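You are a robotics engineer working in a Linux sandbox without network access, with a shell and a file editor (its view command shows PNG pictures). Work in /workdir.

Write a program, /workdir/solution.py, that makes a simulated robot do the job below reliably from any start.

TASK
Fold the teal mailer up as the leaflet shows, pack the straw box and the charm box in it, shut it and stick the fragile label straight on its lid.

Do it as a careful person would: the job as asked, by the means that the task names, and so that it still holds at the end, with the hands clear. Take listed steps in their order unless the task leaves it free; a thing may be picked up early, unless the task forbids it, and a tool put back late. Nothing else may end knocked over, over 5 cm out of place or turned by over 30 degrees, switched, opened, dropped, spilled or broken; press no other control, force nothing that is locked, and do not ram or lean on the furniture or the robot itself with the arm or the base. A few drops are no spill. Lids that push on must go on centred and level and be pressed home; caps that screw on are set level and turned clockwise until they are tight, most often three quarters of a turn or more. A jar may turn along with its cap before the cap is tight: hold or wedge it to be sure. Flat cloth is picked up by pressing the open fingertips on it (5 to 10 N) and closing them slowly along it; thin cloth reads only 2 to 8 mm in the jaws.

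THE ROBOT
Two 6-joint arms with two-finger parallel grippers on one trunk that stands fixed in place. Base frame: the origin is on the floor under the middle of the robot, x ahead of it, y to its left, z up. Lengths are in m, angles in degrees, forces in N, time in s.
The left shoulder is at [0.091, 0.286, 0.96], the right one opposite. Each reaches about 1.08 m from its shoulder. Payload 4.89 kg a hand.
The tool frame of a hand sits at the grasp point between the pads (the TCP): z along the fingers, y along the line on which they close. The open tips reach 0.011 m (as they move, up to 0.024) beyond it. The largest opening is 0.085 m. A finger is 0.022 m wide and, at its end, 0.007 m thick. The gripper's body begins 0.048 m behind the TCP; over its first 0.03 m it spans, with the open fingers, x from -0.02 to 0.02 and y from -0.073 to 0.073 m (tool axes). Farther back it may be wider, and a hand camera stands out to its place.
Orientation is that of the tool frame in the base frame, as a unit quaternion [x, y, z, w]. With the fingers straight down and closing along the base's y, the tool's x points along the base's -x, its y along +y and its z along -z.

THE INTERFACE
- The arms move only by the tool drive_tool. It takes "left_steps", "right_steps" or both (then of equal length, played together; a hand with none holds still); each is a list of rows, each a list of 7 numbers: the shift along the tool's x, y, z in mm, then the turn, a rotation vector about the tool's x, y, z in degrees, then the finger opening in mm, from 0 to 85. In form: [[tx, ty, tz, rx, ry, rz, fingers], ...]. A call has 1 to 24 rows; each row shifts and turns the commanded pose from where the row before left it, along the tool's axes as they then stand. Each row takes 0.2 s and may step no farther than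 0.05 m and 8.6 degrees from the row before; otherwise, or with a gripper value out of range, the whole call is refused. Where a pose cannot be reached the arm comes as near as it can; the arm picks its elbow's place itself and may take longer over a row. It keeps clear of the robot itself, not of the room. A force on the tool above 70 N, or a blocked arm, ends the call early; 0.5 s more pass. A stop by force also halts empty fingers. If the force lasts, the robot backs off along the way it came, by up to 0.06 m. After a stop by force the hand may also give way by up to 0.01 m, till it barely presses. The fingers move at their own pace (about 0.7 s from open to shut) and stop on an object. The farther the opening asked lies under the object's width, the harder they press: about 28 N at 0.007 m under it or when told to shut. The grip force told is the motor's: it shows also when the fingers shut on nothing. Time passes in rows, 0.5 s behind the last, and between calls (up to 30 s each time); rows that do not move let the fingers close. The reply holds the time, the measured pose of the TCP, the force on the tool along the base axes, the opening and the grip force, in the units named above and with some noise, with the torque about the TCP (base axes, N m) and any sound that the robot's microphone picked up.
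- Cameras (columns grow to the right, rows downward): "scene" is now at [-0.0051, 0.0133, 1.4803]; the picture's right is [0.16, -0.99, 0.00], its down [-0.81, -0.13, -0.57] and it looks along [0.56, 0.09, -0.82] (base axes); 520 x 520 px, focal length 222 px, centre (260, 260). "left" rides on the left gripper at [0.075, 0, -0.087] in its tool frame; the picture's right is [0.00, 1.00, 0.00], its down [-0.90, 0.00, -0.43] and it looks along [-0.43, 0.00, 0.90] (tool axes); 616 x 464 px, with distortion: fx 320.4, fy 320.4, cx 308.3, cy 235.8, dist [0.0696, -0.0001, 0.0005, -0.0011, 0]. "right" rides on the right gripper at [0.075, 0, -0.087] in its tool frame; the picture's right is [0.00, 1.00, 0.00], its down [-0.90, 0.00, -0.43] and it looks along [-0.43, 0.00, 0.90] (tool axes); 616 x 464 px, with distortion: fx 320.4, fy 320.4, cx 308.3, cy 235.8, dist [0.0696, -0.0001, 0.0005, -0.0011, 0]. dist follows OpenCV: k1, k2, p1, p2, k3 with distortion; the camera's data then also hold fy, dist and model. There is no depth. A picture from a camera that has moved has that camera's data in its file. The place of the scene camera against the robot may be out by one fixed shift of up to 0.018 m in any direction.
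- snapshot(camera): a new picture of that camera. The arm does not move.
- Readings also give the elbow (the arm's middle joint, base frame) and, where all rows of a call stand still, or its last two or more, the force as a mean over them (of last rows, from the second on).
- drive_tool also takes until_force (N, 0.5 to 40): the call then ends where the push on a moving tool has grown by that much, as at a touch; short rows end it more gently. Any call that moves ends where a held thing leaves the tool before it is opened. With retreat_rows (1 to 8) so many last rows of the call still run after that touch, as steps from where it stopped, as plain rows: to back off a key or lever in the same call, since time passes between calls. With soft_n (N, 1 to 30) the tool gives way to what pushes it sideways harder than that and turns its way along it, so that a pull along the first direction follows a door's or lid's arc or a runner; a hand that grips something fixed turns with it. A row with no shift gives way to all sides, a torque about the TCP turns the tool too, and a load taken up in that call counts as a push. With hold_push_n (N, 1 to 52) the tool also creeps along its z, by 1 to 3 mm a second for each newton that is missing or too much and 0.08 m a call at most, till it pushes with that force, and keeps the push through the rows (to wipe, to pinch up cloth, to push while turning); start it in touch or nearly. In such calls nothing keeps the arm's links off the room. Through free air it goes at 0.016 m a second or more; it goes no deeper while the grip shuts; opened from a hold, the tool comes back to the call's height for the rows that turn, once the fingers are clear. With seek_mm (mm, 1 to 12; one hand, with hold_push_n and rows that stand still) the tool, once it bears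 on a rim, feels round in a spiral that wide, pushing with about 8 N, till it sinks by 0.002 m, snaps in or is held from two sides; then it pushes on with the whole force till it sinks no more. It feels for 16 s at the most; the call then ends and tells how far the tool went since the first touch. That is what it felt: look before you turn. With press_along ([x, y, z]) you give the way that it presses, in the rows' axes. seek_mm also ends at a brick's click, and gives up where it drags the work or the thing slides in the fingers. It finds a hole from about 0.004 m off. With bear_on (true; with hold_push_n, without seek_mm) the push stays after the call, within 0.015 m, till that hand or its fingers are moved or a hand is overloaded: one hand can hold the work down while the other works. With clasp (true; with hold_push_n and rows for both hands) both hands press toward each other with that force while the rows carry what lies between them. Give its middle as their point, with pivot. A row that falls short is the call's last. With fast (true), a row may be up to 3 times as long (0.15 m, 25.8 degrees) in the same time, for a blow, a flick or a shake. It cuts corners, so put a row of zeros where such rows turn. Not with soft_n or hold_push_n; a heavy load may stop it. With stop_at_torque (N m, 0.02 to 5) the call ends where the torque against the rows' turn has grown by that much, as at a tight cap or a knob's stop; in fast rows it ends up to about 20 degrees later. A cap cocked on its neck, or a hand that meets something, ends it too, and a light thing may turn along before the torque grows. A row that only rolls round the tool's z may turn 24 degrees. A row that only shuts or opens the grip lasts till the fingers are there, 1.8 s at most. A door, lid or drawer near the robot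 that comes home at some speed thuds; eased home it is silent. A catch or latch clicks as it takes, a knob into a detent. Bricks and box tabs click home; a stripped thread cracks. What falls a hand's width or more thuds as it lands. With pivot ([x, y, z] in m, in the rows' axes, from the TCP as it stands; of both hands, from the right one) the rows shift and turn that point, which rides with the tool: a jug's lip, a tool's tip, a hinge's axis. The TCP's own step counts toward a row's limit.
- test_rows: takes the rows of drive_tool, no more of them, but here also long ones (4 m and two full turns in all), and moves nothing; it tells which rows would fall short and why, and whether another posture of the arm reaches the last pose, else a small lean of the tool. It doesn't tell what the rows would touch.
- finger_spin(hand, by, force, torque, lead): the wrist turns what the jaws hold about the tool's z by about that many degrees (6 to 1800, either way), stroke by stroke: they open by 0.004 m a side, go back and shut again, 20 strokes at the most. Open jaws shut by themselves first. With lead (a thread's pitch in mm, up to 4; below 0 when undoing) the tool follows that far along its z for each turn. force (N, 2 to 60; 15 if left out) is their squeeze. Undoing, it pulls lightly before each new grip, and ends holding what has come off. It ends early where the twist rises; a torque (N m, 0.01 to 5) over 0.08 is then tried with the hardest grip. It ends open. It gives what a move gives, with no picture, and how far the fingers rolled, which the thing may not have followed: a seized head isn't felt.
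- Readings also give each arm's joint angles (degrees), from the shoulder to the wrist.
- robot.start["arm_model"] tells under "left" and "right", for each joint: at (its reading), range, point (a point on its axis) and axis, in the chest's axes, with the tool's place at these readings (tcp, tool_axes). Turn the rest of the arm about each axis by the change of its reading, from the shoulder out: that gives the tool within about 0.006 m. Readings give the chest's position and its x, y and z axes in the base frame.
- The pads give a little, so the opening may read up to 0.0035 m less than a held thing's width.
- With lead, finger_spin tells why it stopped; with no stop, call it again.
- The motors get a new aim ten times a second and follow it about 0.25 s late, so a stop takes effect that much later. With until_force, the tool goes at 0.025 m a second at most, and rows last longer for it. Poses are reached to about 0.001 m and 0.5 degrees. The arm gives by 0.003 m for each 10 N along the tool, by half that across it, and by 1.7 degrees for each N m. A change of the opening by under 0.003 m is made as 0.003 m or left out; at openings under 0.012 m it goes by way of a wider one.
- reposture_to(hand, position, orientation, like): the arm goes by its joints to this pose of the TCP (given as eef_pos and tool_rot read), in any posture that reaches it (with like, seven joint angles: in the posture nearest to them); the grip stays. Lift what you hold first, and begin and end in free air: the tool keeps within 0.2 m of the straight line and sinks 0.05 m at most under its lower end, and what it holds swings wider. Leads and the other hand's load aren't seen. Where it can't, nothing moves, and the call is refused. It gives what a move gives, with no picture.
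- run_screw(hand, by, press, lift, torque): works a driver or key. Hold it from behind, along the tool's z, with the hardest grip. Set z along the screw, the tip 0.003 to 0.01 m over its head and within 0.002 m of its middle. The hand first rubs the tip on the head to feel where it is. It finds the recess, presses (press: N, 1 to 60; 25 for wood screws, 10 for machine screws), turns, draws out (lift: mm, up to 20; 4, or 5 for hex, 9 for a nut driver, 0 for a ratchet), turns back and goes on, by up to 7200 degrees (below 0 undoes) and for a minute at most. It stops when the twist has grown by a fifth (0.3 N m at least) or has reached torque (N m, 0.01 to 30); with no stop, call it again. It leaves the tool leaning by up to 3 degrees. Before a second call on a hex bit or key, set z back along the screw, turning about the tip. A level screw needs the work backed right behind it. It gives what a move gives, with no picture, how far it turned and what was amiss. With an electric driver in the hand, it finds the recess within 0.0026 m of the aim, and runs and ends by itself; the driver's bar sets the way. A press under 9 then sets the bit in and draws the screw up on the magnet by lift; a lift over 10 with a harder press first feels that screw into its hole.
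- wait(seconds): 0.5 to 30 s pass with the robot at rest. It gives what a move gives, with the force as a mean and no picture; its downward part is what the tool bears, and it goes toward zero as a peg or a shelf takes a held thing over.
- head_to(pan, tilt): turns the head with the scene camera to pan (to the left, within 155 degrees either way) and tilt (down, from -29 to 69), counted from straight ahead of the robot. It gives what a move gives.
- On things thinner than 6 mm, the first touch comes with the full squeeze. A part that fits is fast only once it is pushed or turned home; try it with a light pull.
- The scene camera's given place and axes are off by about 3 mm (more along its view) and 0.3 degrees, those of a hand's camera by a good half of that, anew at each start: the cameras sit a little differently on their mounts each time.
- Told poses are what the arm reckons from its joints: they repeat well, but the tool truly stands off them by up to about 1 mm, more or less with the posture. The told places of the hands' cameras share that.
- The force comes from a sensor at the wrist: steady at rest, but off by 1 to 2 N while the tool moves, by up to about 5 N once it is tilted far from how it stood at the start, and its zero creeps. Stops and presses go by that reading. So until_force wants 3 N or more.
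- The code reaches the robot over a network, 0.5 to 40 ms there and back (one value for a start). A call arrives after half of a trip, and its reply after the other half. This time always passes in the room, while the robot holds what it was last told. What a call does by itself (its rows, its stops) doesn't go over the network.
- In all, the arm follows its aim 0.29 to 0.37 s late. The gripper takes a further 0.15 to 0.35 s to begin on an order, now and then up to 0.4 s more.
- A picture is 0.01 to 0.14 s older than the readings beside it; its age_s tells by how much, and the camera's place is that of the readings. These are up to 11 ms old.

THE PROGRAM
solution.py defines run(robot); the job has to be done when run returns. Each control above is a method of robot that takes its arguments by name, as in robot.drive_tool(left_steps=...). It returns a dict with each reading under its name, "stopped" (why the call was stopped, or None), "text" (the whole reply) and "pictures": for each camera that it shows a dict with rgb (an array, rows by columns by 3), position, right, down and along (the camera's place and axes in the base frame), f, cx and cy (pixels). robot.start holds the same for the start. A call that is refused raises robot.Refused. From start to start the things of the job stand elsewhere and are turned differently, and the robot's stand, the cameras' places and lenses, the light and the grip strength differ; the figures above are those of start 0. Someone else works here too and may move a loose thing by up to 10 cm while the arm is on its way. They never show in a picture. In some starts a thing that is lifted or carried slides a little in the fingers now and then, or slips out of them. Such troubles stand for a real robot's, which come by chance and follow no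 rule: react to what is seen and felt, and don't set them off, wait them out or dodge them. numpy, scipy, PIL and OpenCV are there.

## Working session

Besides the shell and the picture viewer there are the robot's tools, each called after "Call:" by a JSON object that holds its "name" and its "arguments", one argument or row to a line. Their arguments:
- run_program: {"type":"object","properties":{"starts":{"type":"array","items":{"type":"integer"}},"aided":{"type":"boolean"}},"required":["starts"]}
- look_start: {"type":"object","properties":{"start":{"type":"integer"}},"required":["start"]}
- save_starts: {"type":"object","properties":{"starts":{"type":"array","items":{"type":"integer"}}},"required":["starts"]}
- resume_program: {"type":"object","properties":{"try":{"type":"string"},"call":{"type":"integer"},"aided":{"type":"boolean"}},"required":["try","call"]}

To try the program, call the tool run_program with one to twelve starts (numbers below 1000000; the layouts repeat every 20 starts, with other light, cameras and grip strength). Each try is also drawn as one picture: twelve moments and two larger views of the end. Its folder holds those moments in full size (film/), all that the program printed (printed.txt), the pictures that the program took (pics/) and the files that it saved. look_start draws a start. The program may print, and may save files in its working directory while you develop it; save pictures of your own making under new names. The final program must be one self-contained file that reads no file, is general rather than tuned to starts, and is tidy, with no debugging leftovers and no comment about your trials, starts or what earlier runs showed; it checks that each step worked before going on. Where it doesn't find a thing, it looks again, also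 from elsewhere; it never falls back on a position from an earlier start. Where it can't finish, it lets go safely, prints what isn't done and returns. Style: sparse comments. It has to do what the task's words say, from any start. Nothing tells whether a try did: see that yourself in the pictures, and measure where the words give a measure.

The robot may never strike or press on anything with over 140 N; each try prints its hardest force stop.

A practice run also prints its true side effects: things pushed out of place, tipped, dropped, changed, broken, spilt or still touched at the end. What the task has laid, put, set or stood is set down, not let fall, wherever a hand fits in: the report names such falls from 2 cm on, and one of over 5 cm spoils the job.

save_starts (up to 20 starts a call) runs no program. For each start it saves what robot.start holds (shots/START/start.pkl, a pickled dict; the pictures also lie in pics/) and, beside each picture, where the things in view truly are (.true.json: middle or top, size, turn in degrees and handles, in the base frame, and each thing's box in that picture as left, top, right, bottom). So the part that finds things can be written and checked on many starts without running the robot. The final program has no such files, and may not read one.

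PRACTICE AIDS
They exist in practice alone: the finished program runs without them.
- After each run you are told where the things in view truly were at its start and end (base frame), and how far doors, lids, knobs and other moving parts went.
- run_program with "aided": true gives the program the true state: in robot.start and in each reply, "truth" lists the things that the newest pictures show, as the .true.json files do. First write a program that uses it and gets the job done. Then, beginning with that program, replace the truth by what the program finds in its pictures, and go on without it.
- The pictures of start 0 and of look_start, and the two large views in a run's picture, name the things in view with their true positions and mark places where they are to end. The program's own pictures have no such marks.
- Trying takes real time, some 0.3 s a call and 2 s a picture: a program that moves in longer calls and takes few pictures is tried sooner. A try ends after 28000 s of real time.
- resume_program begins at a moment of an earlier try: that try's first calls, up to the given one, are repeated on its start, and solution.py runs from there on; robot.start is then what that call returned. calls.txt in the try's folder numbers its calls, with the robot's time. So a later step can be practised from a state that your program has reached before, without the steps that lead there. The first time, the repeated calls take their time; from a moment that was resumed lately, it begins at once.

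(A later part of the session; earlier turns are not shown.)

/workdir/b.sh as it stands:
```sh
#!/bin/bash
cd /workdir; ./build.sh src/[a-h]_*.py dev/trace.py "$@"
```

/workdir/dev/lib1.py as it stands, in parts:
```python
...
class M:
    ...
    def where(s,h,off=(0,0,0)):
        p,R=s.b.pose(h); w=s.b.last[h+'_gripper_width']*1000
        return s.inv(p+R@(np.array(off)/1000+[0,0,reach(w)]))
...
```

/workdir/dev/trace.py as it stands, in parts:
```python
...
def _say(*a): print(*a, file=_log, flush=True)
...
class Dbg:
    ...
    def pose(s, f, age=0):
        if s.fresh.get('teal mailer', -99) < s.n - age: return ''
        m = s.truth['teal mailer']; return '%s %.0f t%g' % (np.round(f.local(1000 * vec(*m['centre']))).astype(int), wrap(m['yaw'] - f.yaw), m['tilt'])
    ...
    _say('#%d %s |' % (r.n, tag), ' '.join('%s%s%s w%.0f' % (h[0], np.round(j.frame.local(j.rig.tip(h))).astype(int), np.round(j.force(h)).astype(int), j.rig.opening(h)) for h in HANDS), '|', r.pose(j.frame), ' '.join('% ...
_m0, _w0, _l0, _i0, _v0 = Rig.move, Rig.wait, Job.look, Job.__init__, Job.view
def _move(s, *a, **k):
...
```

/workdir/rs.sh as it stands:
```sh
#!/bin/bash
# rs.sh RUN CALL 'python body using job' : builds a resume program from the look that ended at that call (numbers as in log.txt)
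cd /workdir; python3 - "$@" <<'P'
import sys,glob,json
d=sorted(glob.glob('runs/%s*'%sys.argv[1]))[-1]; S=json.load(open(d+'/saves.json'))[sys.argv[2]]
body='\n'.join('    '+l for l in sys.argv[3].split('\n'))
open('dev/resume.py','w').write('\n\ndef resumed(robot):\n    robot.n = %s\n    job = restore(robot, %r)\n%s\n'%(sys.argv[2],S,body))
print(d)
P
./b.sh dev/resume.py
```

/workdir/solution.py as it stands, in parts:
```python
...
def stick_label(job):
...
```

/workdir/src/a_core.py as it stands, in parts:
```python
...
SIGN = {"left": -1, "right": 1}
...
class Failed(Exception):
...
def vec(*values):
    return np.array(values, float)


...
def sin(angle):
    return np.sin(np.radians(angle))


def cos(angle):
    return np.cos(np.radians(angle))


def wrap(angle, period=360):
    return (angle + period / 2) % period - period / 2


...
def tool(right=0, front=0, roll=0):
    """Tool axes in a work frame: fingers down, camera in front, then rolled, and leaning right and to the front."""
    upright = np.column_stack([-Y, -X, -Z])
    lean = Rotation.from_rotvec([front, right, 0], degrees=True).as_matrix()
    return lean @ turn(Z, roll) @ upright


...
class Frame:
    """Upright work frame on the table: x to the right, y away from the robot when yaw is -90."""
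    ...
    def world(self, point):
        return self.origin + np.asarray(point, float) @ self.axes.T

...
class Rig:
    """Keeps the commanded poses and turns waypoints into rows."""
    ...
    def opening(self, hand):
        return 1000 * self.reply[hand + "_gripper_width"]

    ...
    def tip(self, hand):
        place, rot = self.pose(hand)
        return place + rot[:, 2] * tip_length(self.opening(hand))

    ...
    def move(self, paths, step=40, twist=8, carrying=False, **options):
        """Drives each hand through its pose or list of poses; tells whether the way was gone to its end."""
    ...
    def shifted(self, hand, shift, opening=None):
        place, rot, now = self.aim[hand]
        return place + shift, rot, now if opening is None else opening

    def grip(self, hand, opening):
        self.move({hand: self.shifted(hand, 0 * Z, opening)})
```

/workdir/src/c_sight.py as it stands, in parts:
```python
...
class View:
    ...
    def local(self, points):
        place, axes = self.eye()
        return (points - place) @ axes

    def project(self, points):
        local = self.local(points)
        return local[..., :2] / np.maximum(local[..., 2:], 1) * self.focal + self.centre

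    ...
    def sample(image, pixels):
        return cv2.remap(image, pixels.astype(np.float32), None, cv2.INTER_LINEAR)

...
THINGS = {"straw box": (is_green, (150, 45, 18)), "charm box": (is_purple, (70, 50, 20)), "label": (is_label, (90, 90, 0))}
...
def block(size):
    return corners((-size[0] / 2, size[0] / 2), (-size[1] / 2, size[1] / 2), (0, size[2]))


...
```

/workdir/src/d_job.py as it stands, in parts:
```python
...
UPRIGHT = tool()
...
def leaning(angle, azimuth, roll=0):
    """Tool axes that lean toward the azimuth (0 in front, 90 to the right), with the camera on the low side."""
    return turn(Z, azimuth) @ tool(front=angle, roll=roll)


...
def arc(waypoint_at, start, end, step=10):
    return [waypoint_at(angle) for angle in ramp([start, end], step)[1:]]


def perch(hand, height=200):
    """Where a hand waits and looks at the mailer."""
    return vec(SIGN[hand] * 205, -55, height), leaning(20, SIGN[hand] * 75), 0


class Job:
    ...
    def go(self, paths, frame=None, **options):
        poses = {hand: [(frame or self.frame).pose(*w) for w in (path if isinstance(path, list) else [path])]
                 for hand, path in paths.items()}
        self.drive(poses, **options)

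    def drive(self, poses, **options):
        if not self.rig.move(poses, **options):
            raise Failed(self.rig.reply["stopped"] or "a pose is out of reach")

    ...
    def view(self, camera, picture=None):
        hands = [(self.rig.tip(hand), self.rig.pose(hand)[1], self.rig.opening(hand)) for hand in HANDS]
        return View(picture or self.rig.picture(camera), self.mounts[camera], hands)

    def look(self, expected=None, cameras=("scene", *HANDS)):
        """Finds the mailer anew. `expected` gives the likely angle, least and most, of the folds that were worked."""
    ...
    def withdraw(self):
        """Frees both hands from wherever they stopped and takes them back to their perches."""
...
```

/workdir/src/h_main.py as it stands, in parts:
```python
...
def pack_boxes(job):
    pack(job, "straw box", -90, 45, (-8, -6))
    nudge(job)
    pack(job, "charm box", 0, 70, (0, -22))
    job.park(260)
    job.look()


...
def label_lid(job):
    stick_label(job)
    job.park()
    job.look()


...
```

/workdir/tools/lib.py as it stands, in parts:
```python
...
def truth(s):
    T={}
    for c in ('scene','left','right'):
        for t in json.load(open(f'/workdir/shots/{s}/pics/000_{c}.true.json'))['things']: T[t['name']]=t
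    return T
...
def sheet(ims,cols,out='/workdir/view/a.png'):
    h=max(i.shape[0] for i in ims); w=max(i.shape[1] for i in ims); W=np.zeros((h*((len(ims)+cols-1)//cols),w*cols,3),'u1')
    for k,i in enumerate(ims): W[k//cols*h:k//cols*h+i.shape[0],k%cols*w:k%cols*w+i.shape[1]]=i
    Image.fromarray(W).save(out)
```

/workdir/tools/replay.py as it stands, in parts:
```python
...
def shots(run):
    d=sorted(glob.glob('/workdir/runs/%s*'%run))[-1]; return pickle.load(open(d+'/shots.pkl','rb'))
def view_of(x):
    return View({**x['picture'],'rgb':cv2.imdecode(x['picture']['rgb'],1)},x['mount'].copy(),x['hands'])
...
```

View /workdir/view/a.png

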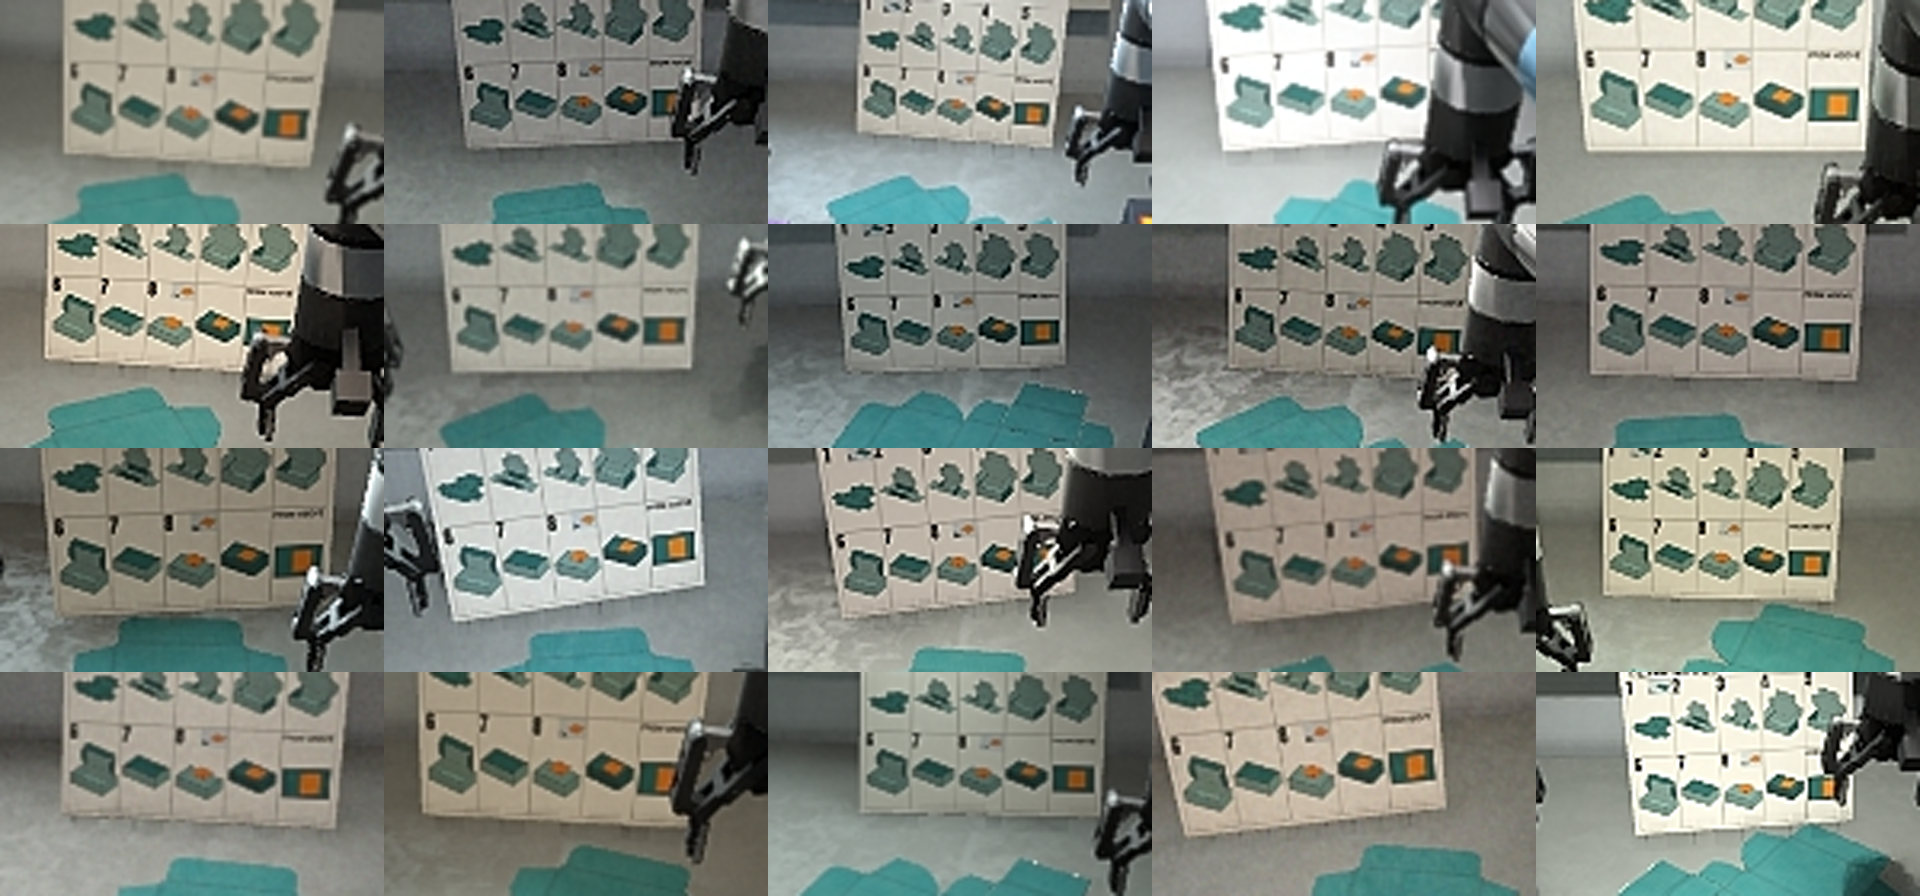

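```bash
cd /workdir && cat > src/g_pack.py <<'EOF'


GRASPS = {"straw box": (-90, 45, -6), "charm box": (0, 70, -17)}
BESIDE = vec(-215, -25, 0)
LID_TOP = 68


def hover(job, hand, name, waypoints, via=()):
    """Goes over the thing and looks at it from there, till it is found where it was thought to be."""
    for _ in range(4):
        before = job.things[name]
        job.drive({hand: [*via, *(before.pose(*w) for w in waypoints)]})
        frame = spot(job, name, [job.view(hand)])
        if frame and np.linalg.norm(frame.origin - before.origin) < 15 and abs(wrap(frame.yaw - before.yaw, 180)) < 12:
            return frame
        job.drive({hand: before.pose(*waypoints[0])})
        if not frame:
            search(job, hand, name)
    raise Failed(f"the {name} does not lie still")


def search(job, hand, name):
    """Looks for a thing from above its last place and from around it, and comes back."""
    g, last = SIGN[hand], Frame((*job.things[name].origin[:2], job.frame.origin[2]), -90)
    start, high = job.rig.aim[hand], job.rig.shifted(hand, (last.origin[2] + 290 - job.rig.tip(hand)[2]) * Z)
    job.drive({hand: high})
    for x, y in ((0, 50), (-g * 120, 20), (g * 90, 110), (g * 60, -20)):
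        job.rig.move({hand: last.pose((x, y, 290), UPRIGHT)})
        if spot(job, name, [job.view(hand)]) or spot(job, name, [job.view("scene")]):
            job.drive({hand: [high, start]})
            return
    raise Failed(f"the {name} was not found")


def extent(job, name):
    """Least and greatest x and y of a thing, in the mailer's frame."""
    points = job.frame.local(job.things[name].world(block(THINGS[name][1])))
    return points.min(0)[:2], points.max(0)[:2]


def in_mailer(job, name):
    return (np.abs(job.frame.local(job.things[name].origin)[:2]) < (100, 65)).all()


def move_box(job, name):
    """Takes a box by two sides and sets it down on the mailer's floor, or back where it was if that way is blocked."""
    hand, rig = "left", job.rig
    azimuth, width, y = GRASPS[name]
    axes = leaning(0, azimuth)
    frame = hover(job, hand, name, [((0, 0, up), axes, min(85, width + 28)) for up in (150, 80)],
                  [job.frame.pose(BESIDE + 150 * Z, axes, width)])
    inside = in_mailer(job, name)
    wide = min(85, width + (9 if inside else 28))

    def held(where, *point):
        return *where.pose(point, axes, width)[:2], width - 8

    def carry(poses, **options):
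        arrived = rig.move({hand: poses}, carrying=True, **options)
        if abs(rig.opening(hand) - width) > 5:
            raise Failed(f"the {name} is not in the jaws")
        return arrived

    def lower(where, x, y, z):
        """Lowers the box till it stands, and lets go only if that is about at the foreseen height."""
        carry([held(where, x, y, z - 1)], until_force=4)
        if where.local(rig.tip(hand))[2] > z + 12:
            return False
        rig.grip(hand, width + 8)
        job.go({hand: [((x, y - 2, 35), axes, width + 8), ((x, y - 5, 110), axes, width + 8)]}, where)
        return True

    job.go({hand: [((0, 0, up), axes, wide) for up in ((80, 80) if inside else (55, 30))]}, frame)
    job.go({hand: ((0, 0, 8), axes, wide)}, frame, until_force=6)
    carry([held(frame, 0, 0, 8)] * 2)
    way = [held(frame, 0, 0, 85)] if inside else [held(frame, 0, 0, 45), *(held(job.frame, *BESIDE[:2], up) for up in (45, 88))]
    if carry([*way, held(job.frame, -60, y - 12, 88), held(job.frame, 0, y - 3, 85)]) and lower(job.frame, 0, y, 11):
        return
    carry([held(job.frame, 0, y - 5, 95), *way[::-1]])
    lower(frame, 0, 0, 8)
    raise Failed(f"the {name} does not go in")


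def nudge(job):
    """Pushes the straw box toward the back wall to make room in front of it."""
    y = max(-44, extent(job, "straw box")[0][1] - 16)
    job.go({"left": [((0, y, up), UPRIGHT, 45) for up in (150, 110, 80)]})
    job.go({"left": ((0, y, 11), UPRIGHT, 45)}, until_force=6)
    job.go({"left": ((0, 3, 11), tool(front=6), 45)}, step=8)
    job.go({"left": [((0, -8, 11), UPRIGHT, 45), ((0, -20, 130), UPRIGHT, 45)]})


def peek(job, name):
    """Looks for a box in the mailer; tells whether it lies clear of where the lid's flaps will come down."""
    job.go({"left": ((20, -25, 190), leaning(0, -90), 0)})
    if not spot(job, name, [job.view("left")]):
        return False
    low, high = extent(job, name)
    return (low > (-86, -49)).all() and (high < (86, 68)).all()


def pack(job, name):
    trouble = "it is not seen inside"
    for _ in range(4):
        try:
            move_box(job, name)
        except Failed as error:
            trouble = error
            job.withdraw()
            job.look()
            continue
        if peek(job, name):
            return
    raise Failed(f"the {name} is not packed ({trouble})")


def make_room(job):
    for _ in range(3):
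        try:
            nudge(job)
        except Failed:
            job.withdraw()
        if peek(job, "straw box") and extent(job, "straw box")[0][1] > 7:
            return
    raise Failed("the straw box is not at the back")


PEELER = leaning(60, 90, -90)


def peel(job):
    """Pinches the label's overhanging corner and lifts it off the feeder."""
    hand = "right"
    frame = hover(job, hand, "label", [((0, 20, up), UPRIGHT, 0) for up in (170, 130)])

    def at(opening=0, out=0, shift=(0, 0, 0)):
        return vec(15, -36, 0.5) + shift - (14 + out) * PEELER[:, 2], PEELER, opening

    job.go({hand: [((80, -60, 125), leaning(20, 90, -90), 42), at(46, 70, (0, -15, 10)), at(46, 35)]}, frame)
    job.go({hand: at(46)}, frame, step=10)
    job.go({hand: [at(opening) for opening in (25, 12, 0, 0)]}, frame)
    job.go({hand: [at(0, -0.5), at(shift=3 * Z), at(shift=25 * Z)]}, frame, step=4, carrying=True, until_force=8)
    job.go({hand: [at(shift=70 * Z), at(shift=(0, -10, 80))]}, frame, step=10, carrying=True)


def over(angle, opening=0, out=0, up=0):
    return vec(-25 + 60 * cos(angle), -36, LID_TOP - 1 + 60 * sin(angle) + up) - (14 + out) * PEELER[:, 2], PEELER, opening


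def lay(job):
    hand, presser = "right", leaning(25, -90)
    job.go({hand: over(40, up=30), "left": ((-70, 0, 190), presser, 0)}, carrying=True)
    job.go({hand: [over(40, up=10), *arc(over, 40, 0, 5)]}, step=6, carrying=True)
    job.go({"left": [((8, 0, LID_TOP + up), presser, 0) for up in (40, 10, 4, 0)]})
    job.go({hand: [over(0, 9, up=3)] * 2 + [over(0, 9, out, 3) for out in (10, 25, 50)] + [perch(hand)]})
    job.go({"left": [((8, 0, LID_TOP + 30), presser, 0), ((-70, 0, 190), presser, 0)]})
EOF
python3 - <<'EOF'
p='/workdir/src/h_main.py'; s=open(p).read()
s=s.replace('''    pack(job, "straw box", -90, 45, (-8, -6))
    nudge(job)
    pack(job, "charm box", 0, 70, (0, -22))
''','''    pack(job, "straw box")
    make_room(job)
    pack(job, "charm box")
''')
s=s.replace("    stick_label(job)\n","    peel(job)\n    lay(job)\n")
open(p,'w').write(s)
p='/workdir/dev/trace.py'; s=open(p).read()
s=s.replace('''Rig.move, Rig.wait''','''_s0 = spot
def spot(job, name, views):
    f = _s0(job, name, views); r = job.rig.robot; k = name if name != 'label' else 'fragile label'; t = r.truth.get(k)
    if len(views) == 1: _say('#%d SPOT %s' % (r.n, name), f and (job.frame.local(f.origin), round(f.yaw - job.frame.yaw, 1)), 'true', t and r.fresh[k] >= r.n - 1 and (job.frame.local(1000 * vec(*t['centre'])), round(t['yaw'] - job.frame.yaw, 1), t.get('tilt')))
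    return f
Rig.move, Rig.wait''')
open(p,'w').write(s)
EOF
./rs.sh 058 242 'pack_boxes(job); fold_lid_flaps(job); shut_lid(job); peel(job)
job.go({"right": over(40, up=30), "left": ((-70, 0, 190), leaning(25,-90), 0)}, carrying=True)
job.view("left"); job.view("right"); job.view("scene")
job.go({"left": ((-30, 0, 230), leaning(0,-90), 0)}); job.view("left")
job.go({"left": ((-60, 10, 200), leaning(20,-90,180), 0)}); job.view("left")
lay(job); job.park(); job.look()'
```

```text
runs/058_start10
```

Call:
{"name": "resume_program", "arguments": {
  "try": "058_start10",
  "call": 242,
  "aided": true
}}

```text
start 10: the program crashed; ended at 449 s after 0 calls; force stops 0; side effects: none; picture: runs/059_start10/film.png
truly, at the start (base frame, m): teal mailer middle [0.615, 0.034, 0.741], turned -86.0 degrees; straw box middle [0.575, 0.396, 0.749], turned -69.0 degrees; teal mailer inside top [0.619, 0.034, 0.743], turned -86.0 degrees; charm box middle [0.681, 0.387, 0.75], turned -96.0 degrees; fragile label middle [0.612, -0.296, 0.815], turned -103.0 degrees; teal mailer right front ear middle [0.528, -0.108, 0.741], turned to -0.0 degrees (shut 90.0, open 0.0); teal mailer right wall top middle [0.629, -0.142, 0.741], turned to 0.0 degrees (shut 90.0, open 0.0); teal mailer right outer wall middle [0.626, -0.107, 0.741], turned to 0.0 degrees (shut 90.0, open 0.0); teal mailer right inner wall middle [0.631, -0.178, 0.741], turned to 0.0 degrees (shut 90.0, open 0.0); label feeder middle [0.649, -0.305, 0.777], turned -103.0 degrees; teal mailer front wall middle [0.517, 0.026, 0.741], turned to 0.0 degrees (shut 90.0, open 0.0); teal mailer right back ear middle [0.723, -0.093, 0.741], turned to 0.0 degrees (shut 90.0, open 0.0); teal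 mailer left front ear middle [0.507, 0.161, 0.741], turned to -0.0 degrees (shut 90.0, open 0.0); teal mailer left inner wall middle [0.599, 0.246, 0.741], turned to 0.0 degrees (shut 90.0, open 0.0); teal mailer left wall top middle [0.602, 0.21, 0.741], turned to 0.0 degrees (shut 90.0, open 0.0); teal mailer left outer wall middle [0.604, 0.175, 0.741], turned to 0.0 degrees (shut 90.0, open 0.0)
truly, at the end (base frame, m): teal mailer middle [0.527, 0.06, 0.741], turned -88.0 degrees; straw box middle [0.575, 0.396, 0.749], turned -69.0 degrees; teal mailer inside top [0.531, 0.061, 0.743], turned -88.0 degrees; charm box middle [0.681, 0.387, 0.75], turned -96.0 degrees; fragile label middle [0.612, -0.296, 0.815], turned -103.0 degrees; teal mailer right lid wing middle [0.599, -0.058, 0.873], turned to 0.1 degrees (shut 90.0, open 0.0); teal mailer left lid wing middle [0.589, 0.184, 0.873], turned to 0.6 degrees (shut 90.0, open 0.0); teal mailer right wall top middle [0.531, -0.045, 0.806], turned to 91.4 degrees (shut 90.0, open 0.0); teal mailer left wall top middle [0.522, 0.166, 0.806], turned to 91.8 degrees (shut 90.0, open 0.0); teal mailer right front ear middle [0.495, -0.046, 0.773], turned to 89.6 degrees (shut 90.0, open 0.0); teal mailer right outer wall middle [0.531, -0.048, 0.774], turned to 89.6 degrees (shut 90.0, open 0.0); teal mailer left front ear middle [0.486, 0.164, 0.773], turned to 89.6 degrees (shut 90.0, open 0.0); teal mailer right inner wall middle [0.531, -0.041, 0.774], turned to 88.0 degrees (shut 90.0, open 0.0); teal mailer left outer wall middle [0.522, 0.169, 0.774], turned to 89.6 degrees (shut 90.0, open 0.0); teal mailer left inner wall middle [0.523, 0.162, 0.774], turned to 87.6 degrees (shut 90.0, open 0.0); teal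 mailer right back ear middle [0.568, -0.043, 0.773], turned to 89.6 degrees (shut 90.0, open 0.0)
truly, parts that move: teal mailer right front ear turns from 90 (shut) to 0 (open) degrees: -0 at the start, -0 to 95.6 on the way, 89.6 at the end; teal mailer right wall top turns from 90 (shut) to 0 (open) degrees: 0 at the start, -0.3 to 98.8 on the way, 91.4 at the end; teal mailer right outer wall turns from 90 (shut) to 0 (open) degrees: 0 at the start, -0.1 to 90.5 on the way, 89.6 at the end; teal mailer right inner wall turns from 90 (shut) to 0 (open) degrees: 0 at the start, 0 to 110 on the way, 88 at the end; teal mailer front wall turns from 90 (shut) to 0 (open) degrees: 0 at the start, 0 to 90.7 on the way, 90.4 at the end; teal mailer right back ear turns from 90 (shut) to 0 (open) degrees: 0 at the start, -26.4 to 165.4 on the way, 89.6 at the end; teal mailer left front ear turns from 90 (shut) to 0 (open) degrees: -0 at the start, -26.9 to 162 on the way, 89.6 at the end; teal mailer left inner wall turns from 90 (shut) to 0 (open) degrees: 0 at the start, 0 to 119 on the way, 87.6 at the end
Traceback (most recent call last):
  File "solution.py", line 1411, in <module>
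    _m0, _w0, _l0, _i0, _v0 = _s0 = spot
    ^^^^^^^^^^^^^^^^^^^^^^^
TypeError: cannot unpack non-iterable function object
```

```bash
cd /workdir && python3 - <<'EOF'
p='/workdir/dev/trace.py'; s=open(p).read()
i=s.index('_m0, _w0, _l0, _i0, _v0 = ')+len('_m0, _w0, _l0, _i0, _v0 = '); j=s.index('Rig.move, Rig.wait',i)
s=s[:i]+s[j:]
open(p,'w').write(s)
EOF
cat > build.sh <<'EOF'
#!/bin/bash
cd /workdir; cat "$@" > solution.py; mkdir -p /tmp/imp; cd /tmp/imp; python3 -c "
import runpy,dis,builtins,types
g=runpy.run_path('/workdir/solution.py')
def walk(c):
    for i in dis.get_instructions(c):
        if i.opname=='LOAD_GLOBAL' and i.argval not in g and not hasattr(builtins,i.argval): print('UNDEFINED',i.argval,'in',c.co_name)
    for k in c.co_consts:
        if isinstance(k,types.CodeType): walk(k)
walk(compile(open('/workdir/solution.py').read(),'s','exec'))"
EOF
./b.sh dev/resume.py; grep -n "_s0\|^_m0" dev/trace.py | cut -c1-120
```

```text
40:_m0, _w0, _l0, _i0, _v0 = Rig.move, Rig.wait, Job.look, Job.__init__, Job.view
60:_s0 = spot
62:    f = _s0(job, name, views); r = job.rig.robot; k = name if name != 'label' else 'fragile label'; t = r.truth.get(k
```

Call:
{"name": "resume_program", "arguments": {
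  "try": "058_start10",
  "call": 242,
  "aided": true
}}

```text
start 10: the program ran to its end; ended at 538 s after 86 calls; force stops 0; side effects: none; picture: runs/060_start10/film.png
truly, at the start (base frame, m): teal mailer middle [0.615, 0.034, 0.741], turned -86.0 degrees; straw box middle [0.575, 0.396, 0.749], turned -69.0 degrees; teal mailer inside top [0.619, 0.034, 0.743], turned -86.0 degrees; charm box middle [0.681, 0.387, 0.75], turned -96.0 degrees; fragile label middle [0.612, -0.296, 0.815], turned -103.0 degrees; teal mailer right front ear middle [0.528, -0.108, 0.741], turned to -0.0 degrees (shut 90.0, open 0.0); teal mailer right wall top middle [0.629, -0.142, 0.741], turned to 0.0 degrees (shut 90.0, open 0.0); teal mailer right outer wall middle [0.626, -0.107, 0.741], turned to 0.0 degrees (shut 90.0, open 0.0); teal mailer right inner wall middle [0.631, -0.178, 0.741], turned to 0.0 degrees (shut 90.0, open 0.0); label feeder middle [0.649, -0.305, 0.777], turned -103.0 degrees; teal mailer front wall middle [0.517, 0.026, 0.741], turned to 0.0 degrees (shut 90.0, open 0.0); teal mailer right back ear middle [0.723, -0.093, 0.741], turned to 0.0 degrees (shut 90.0, open 0.0); teal mailer left front ear middle [0.507, 0.161, 0.741], turned to -0.0 degrees (shut 90.0, open 0.0); teal mailer left inner wall middle [0.599, 0.246, 0.741], turned to 0.0 degrees (shut 90.0, open 0.0); teal mailer left wall top middle [0.602, 0.21, 0.741], turned to 0.0 degrees (shut 90.0, open 0.0); teal mailer left outer wall middle [0.604, 0.175, 0.741], turned to 0.0 degrees (shut 90.0, open 0.0)
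truly, at the end (base frame, m): teal mailer middle [0.526, 0.06, 0.741], turned -88.0 degrees; straw box middle [0.521, 0.061, 0.752], turned -88.0 degrees; teal mailer inside top [0.53, 0.06, 0.743], turned -88.0 degrees; charm box middle [0.681, 0.387, 0.75], turned -96.0 degrees; fragile label middle [0.612, -0.296, 0.815], turned -103.0 degrees; teal mailer right lid wing middle [0.599, -0.058, 0.873], turned to 0.1 degrees (shut 90.0, open 0.0); teal mailer left lid wing middle [0.589, 0.184, 0.873], turned to 0.6 degrees (shut 90.0, open 0.0); teal mailer right wall top middle [0.531, -0.045, 0.806], turned to 91.4 degrees (shut 90.0, open 0.0); teal mailer left wall top middle [0.522, 0.165, 0.806], turned to 91.8 degrees (shut 90.0, open 0.0); teal mailer right outer wall middle [0.531, -0.048, 0.774], turned to 89.6 degrees (shut 90.0, open 0.0); teal mailer left outer wall middle [0.522, 0.169, 0.774], turned to 89.6 degrees (shut 90.0, open 0.0); teal mailer right inner wall middle [0.53, -0.041, 0.774], turned to 88.0 degrees (shut 90.0, open 0.0); teal mailer left inner wall middle [0.522, 0.162, 0.774], turned to 87.6 degrees (shut 90.0, open 0.0); teal mailer tuck flap middle [0.595, 0.063, 0.965], turned to 0.1 degrees (shut 90.0, open 0.0); teal mailer lid middle [0.594, 0.063, 0.871], turned to 0.1 degrees (shut 90.0, open 0.0); teal mailer front wall middle [0.46, 0.058, 0.774], turned to 90.4 degrees (shut 90.0, open 0.0)
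truly, parts that move: teal mailer right front ear turns from 90 (shut) to 0 (open) degrees: -0 at the start, -0 to 89.6 on the way, 89.6 at the end; teal mailer right wall top turns from 90 (shut) to 0 (open) degrees: 0 at the start, 0 to 91.4 on the way, 91.4 at the end; teal mailer right outer wall turns from 90 (shut) to 0 (open) degrees: 0 at the start, 0 to 89.6 on the way, 89.6 at the end; teal mailer right inner wall turns from 90 (shut) to 0 (open) degrees: 0 at the start, 0 to 88 on the way, 88 at the end; teal mailer front wall turns from 90 (shut) to 0 (open) degrees: 0 at the start, 0 to 90.4 on the way, 90.4 at the end; teal mailer right back ear turns from 90 (shut) to 0 (open) degrees: 0 at the start, 0 to 89.6 on the way, 89.6 at the end; teal mailer left front ear turns from 90 (shut) to 0 (open) degrees: -0 at the start, -0 to -0 on the way, -0 at the end; teal mailer left inner wall turns from 90 (shut) to 0 (open) degrees: 0 at the start, 0 to 87.6 on the way, 87.6 at the end
FAILED the straw box is not packed (the straw box was not found) at call 328
```

```bash
cd /workdir && cat > lg.sh <<'EOF'
#!/bin/bash
# lg.sh [run-prefix] : log of a run, finished folds left out
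cd /workdir; d=$(ls -d runs/${1}* | sort -V | tail -1)
sed -E 's/array//g; s/np.float64//g; s/\[ */[/g; s/  */ /g; s/ (lbe|lfe|rbe|rfe)=(89|9[0-9]|-2[5-8])(\([0-9]+\))?//g; s/ (lo|ro|li|lt|ri|rt)=(8[6-9]|9[0-5])(\((8[6-9]|9[0-5])\))?\b\)?//g; s/ (B|F)=(89|90|91) / /g; s/ (B|F)=(89|90|91)( |$)/\3/g; s/ -?0 t0//' $d/log.txt | cut -c1-220
EOF
./lg.sh 060 | head -24
cat > tools/pic.py <<'EOF'
exec(open('/workdir/tools/replay.py').read())
S=shots(sys.argv[1]); want=[int(a) for a in sys.argv[2:]]
ims=[]
for x in S:
    if x['n'] in want:
        v=view_of(x); ims.append(np.clip(v.rgb*(0.75+0.25*v.clear[...,None]),0,255).astype('u1'))
sheet(ims,min(3,len(ims)))
EOF
python3 - <<'EOF'
exec(open('/workdir/tools/replay.py').read())
print([(x['n'],x['camera']) for x in shots('060')][:12])
EOF
```

```text
#243 hover:1140 | l[-335 62 77][1 1 1] w74 r[203 -54 200][-1 1 2] w0 | [2 0 1]
#244 SPOT straw box (([-333. , 62.6, 0. ]), 18.2) true (([-332. , 62.3, 9. ]), 18.6, 0)
#245 move_box:1201 | l[-333 62 31][0 0 1] w74 r[203 -54 200][-1 2 2] w0 | [2 0 1]
#246 move_box:1202 | l[-333 62 8][0 0 1] w74 r[203 -54 200][-1 2 2] w0 | [2 0 1]
#247 carry:1187 | l[-334 62 8][1 0 0] w45 r[203 -54 200][-1 1 2] w0 | [2 0 1]
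#248 carry:1187 | l[0 -10 85][0 0 0] w45 r[203 -54 200][-1 2 1] w0 | [2 0 1]
#249 carry:1187 | l[0 -6 11][1 -1 1] w45 r[203 -54 200][0 2 2] w0 | [2 0 1]
#250 lower:1197 | l[0 -6 11][0 0 2] w53 r[203 -54 200][-1 2 2] w0 | [2 -1 1]
#251 lower:1198 | l[0 -11 110][0 0 1] w53 r[203 -54 200][-1 2 1] w0 | [2 -1 1]
#252 peek:1223 | l[20 -25 191][0 0 1] w0 r[203 -54 200][-1 2 2] w0 | [2 -1 1]
#253 SPOT straw box None true (([0.5, -5.6, 12. ]), -0.4, 0)
#254 hover:1140 | l[-333 61 81][1 0 1] w73 r[203 -54 200][-1 2 2] w0 | [2 -1 1]
#255 SPOT straw box None true (([0.5, -5.6, 12. ]), -0.4, 0)
#256 hover:1144 | l[-333 61 151][1 0 1] w73 r[203 -54 200][-1 2 2] w0 | [2 -1 1]
#257 search:1154 | l[-333 61 290][1 1 1] w73 r[203 -54 200][-1 2 2] w0 | [2 -1 1]
#258 search:1156 | l[-332 111 291][0 -1 1] w0 r[203 -54 200][-1 1 2] w0 | [2 -1 1]
#259 SPOT straw box None true (([0.5, -5.6, 12. ]), -0.4, 0)
#260 SPOT straw box None true (([0.5, -5.6, 12. ]), -0.4, 0)
#261 search:1156 | l[-213 76 290][0 0 1] w0 r[203 -54 200][0 2 1] w0 | [2 -1 1]
#262 SPOT straw box None true (([0.5, -5.6, 12. ]), -0.4, 0)
#263 SPOT straw box None true (([0.5, -5.6, 12. ]), -0.4, 0)
#264 search:1156 | l[-419 175 291][0 0 0] w0 r[203 -54 200][-1 2 2] w0 | [2 -1 1]
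#265 SPOT straw box None true (([0.5, -5.6, 12. ]), -0.4, 0)
#266 SPOT straw box None true (([0.5, -5.6, 12. ]), -0.4, 0)
[(244, 'left'), (253, 'left'), (255, 'left'), (259, 'left'), (260, 'scene'), (262, 'left'), (263, 'scene'), (265, 'left'), (266, 'scene'), (268, 'left'), (269, 'scene'), (276, 'scene')]
```

```bash
cd /workdir && python3 tools/pic.py 060 253 262 260; python3 - <<'EOF'
exec(open('/workdir/tools/replay.py').read())
S=shots('060')
for n in (244,253):
    x=[x for x in S if x['n']==n][0]; v=view_of(x); t=x['truth']['straw box']; f=Frame(1000*vec(*t['centre']),t['yaw'])
    print(v.sample(v.hsv,v.project(f.world([(a,b,9) for a in (-65,-30,0,60) for b in (-17,15)]))[None])[0]*(1,100,100))
    f=Frame(*x['frame']); print('floor',v.sample(v.hsv,v.project(f.world([(a,b,3) for a in (-65,60) for b in (-45,45)]))[None])[0]*(1,100,100))
EOF
```

```text
[[139.8  51.2  46.7]
 [147.7  58.9  47.2]
 [144.2  56.8  46. ]
 [148.3  62.1  45.5]
 [143.2  56.2  46.4]
 [147.8  61.3  48.4]
 [145.2  58.3  49.6]
 [145.4  59.7  50.8]]
floor [[183.1  57.1  32. ]
 [  0.    0.    0. ]
 [  0.    0.    0. ]
 [  0.    0.    0. ]]
[[142.6  52.6  19. ]
 [150.7  70.2  15.9]
 [137.9  51.3  22. ]
 [145.5  55.7  20. ]
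 [129.5  44.8  20.9]
 [142.7  55.5  18.9]
 [113.2  38.6  31.7]
 [132.6  47.6  30.9]]
floor [[181.4  70.9  10.4]
 [181.1  62.8  12.8]
 [158.9  42.2  20.5]
 [176.5  56.4  15.7]]
```

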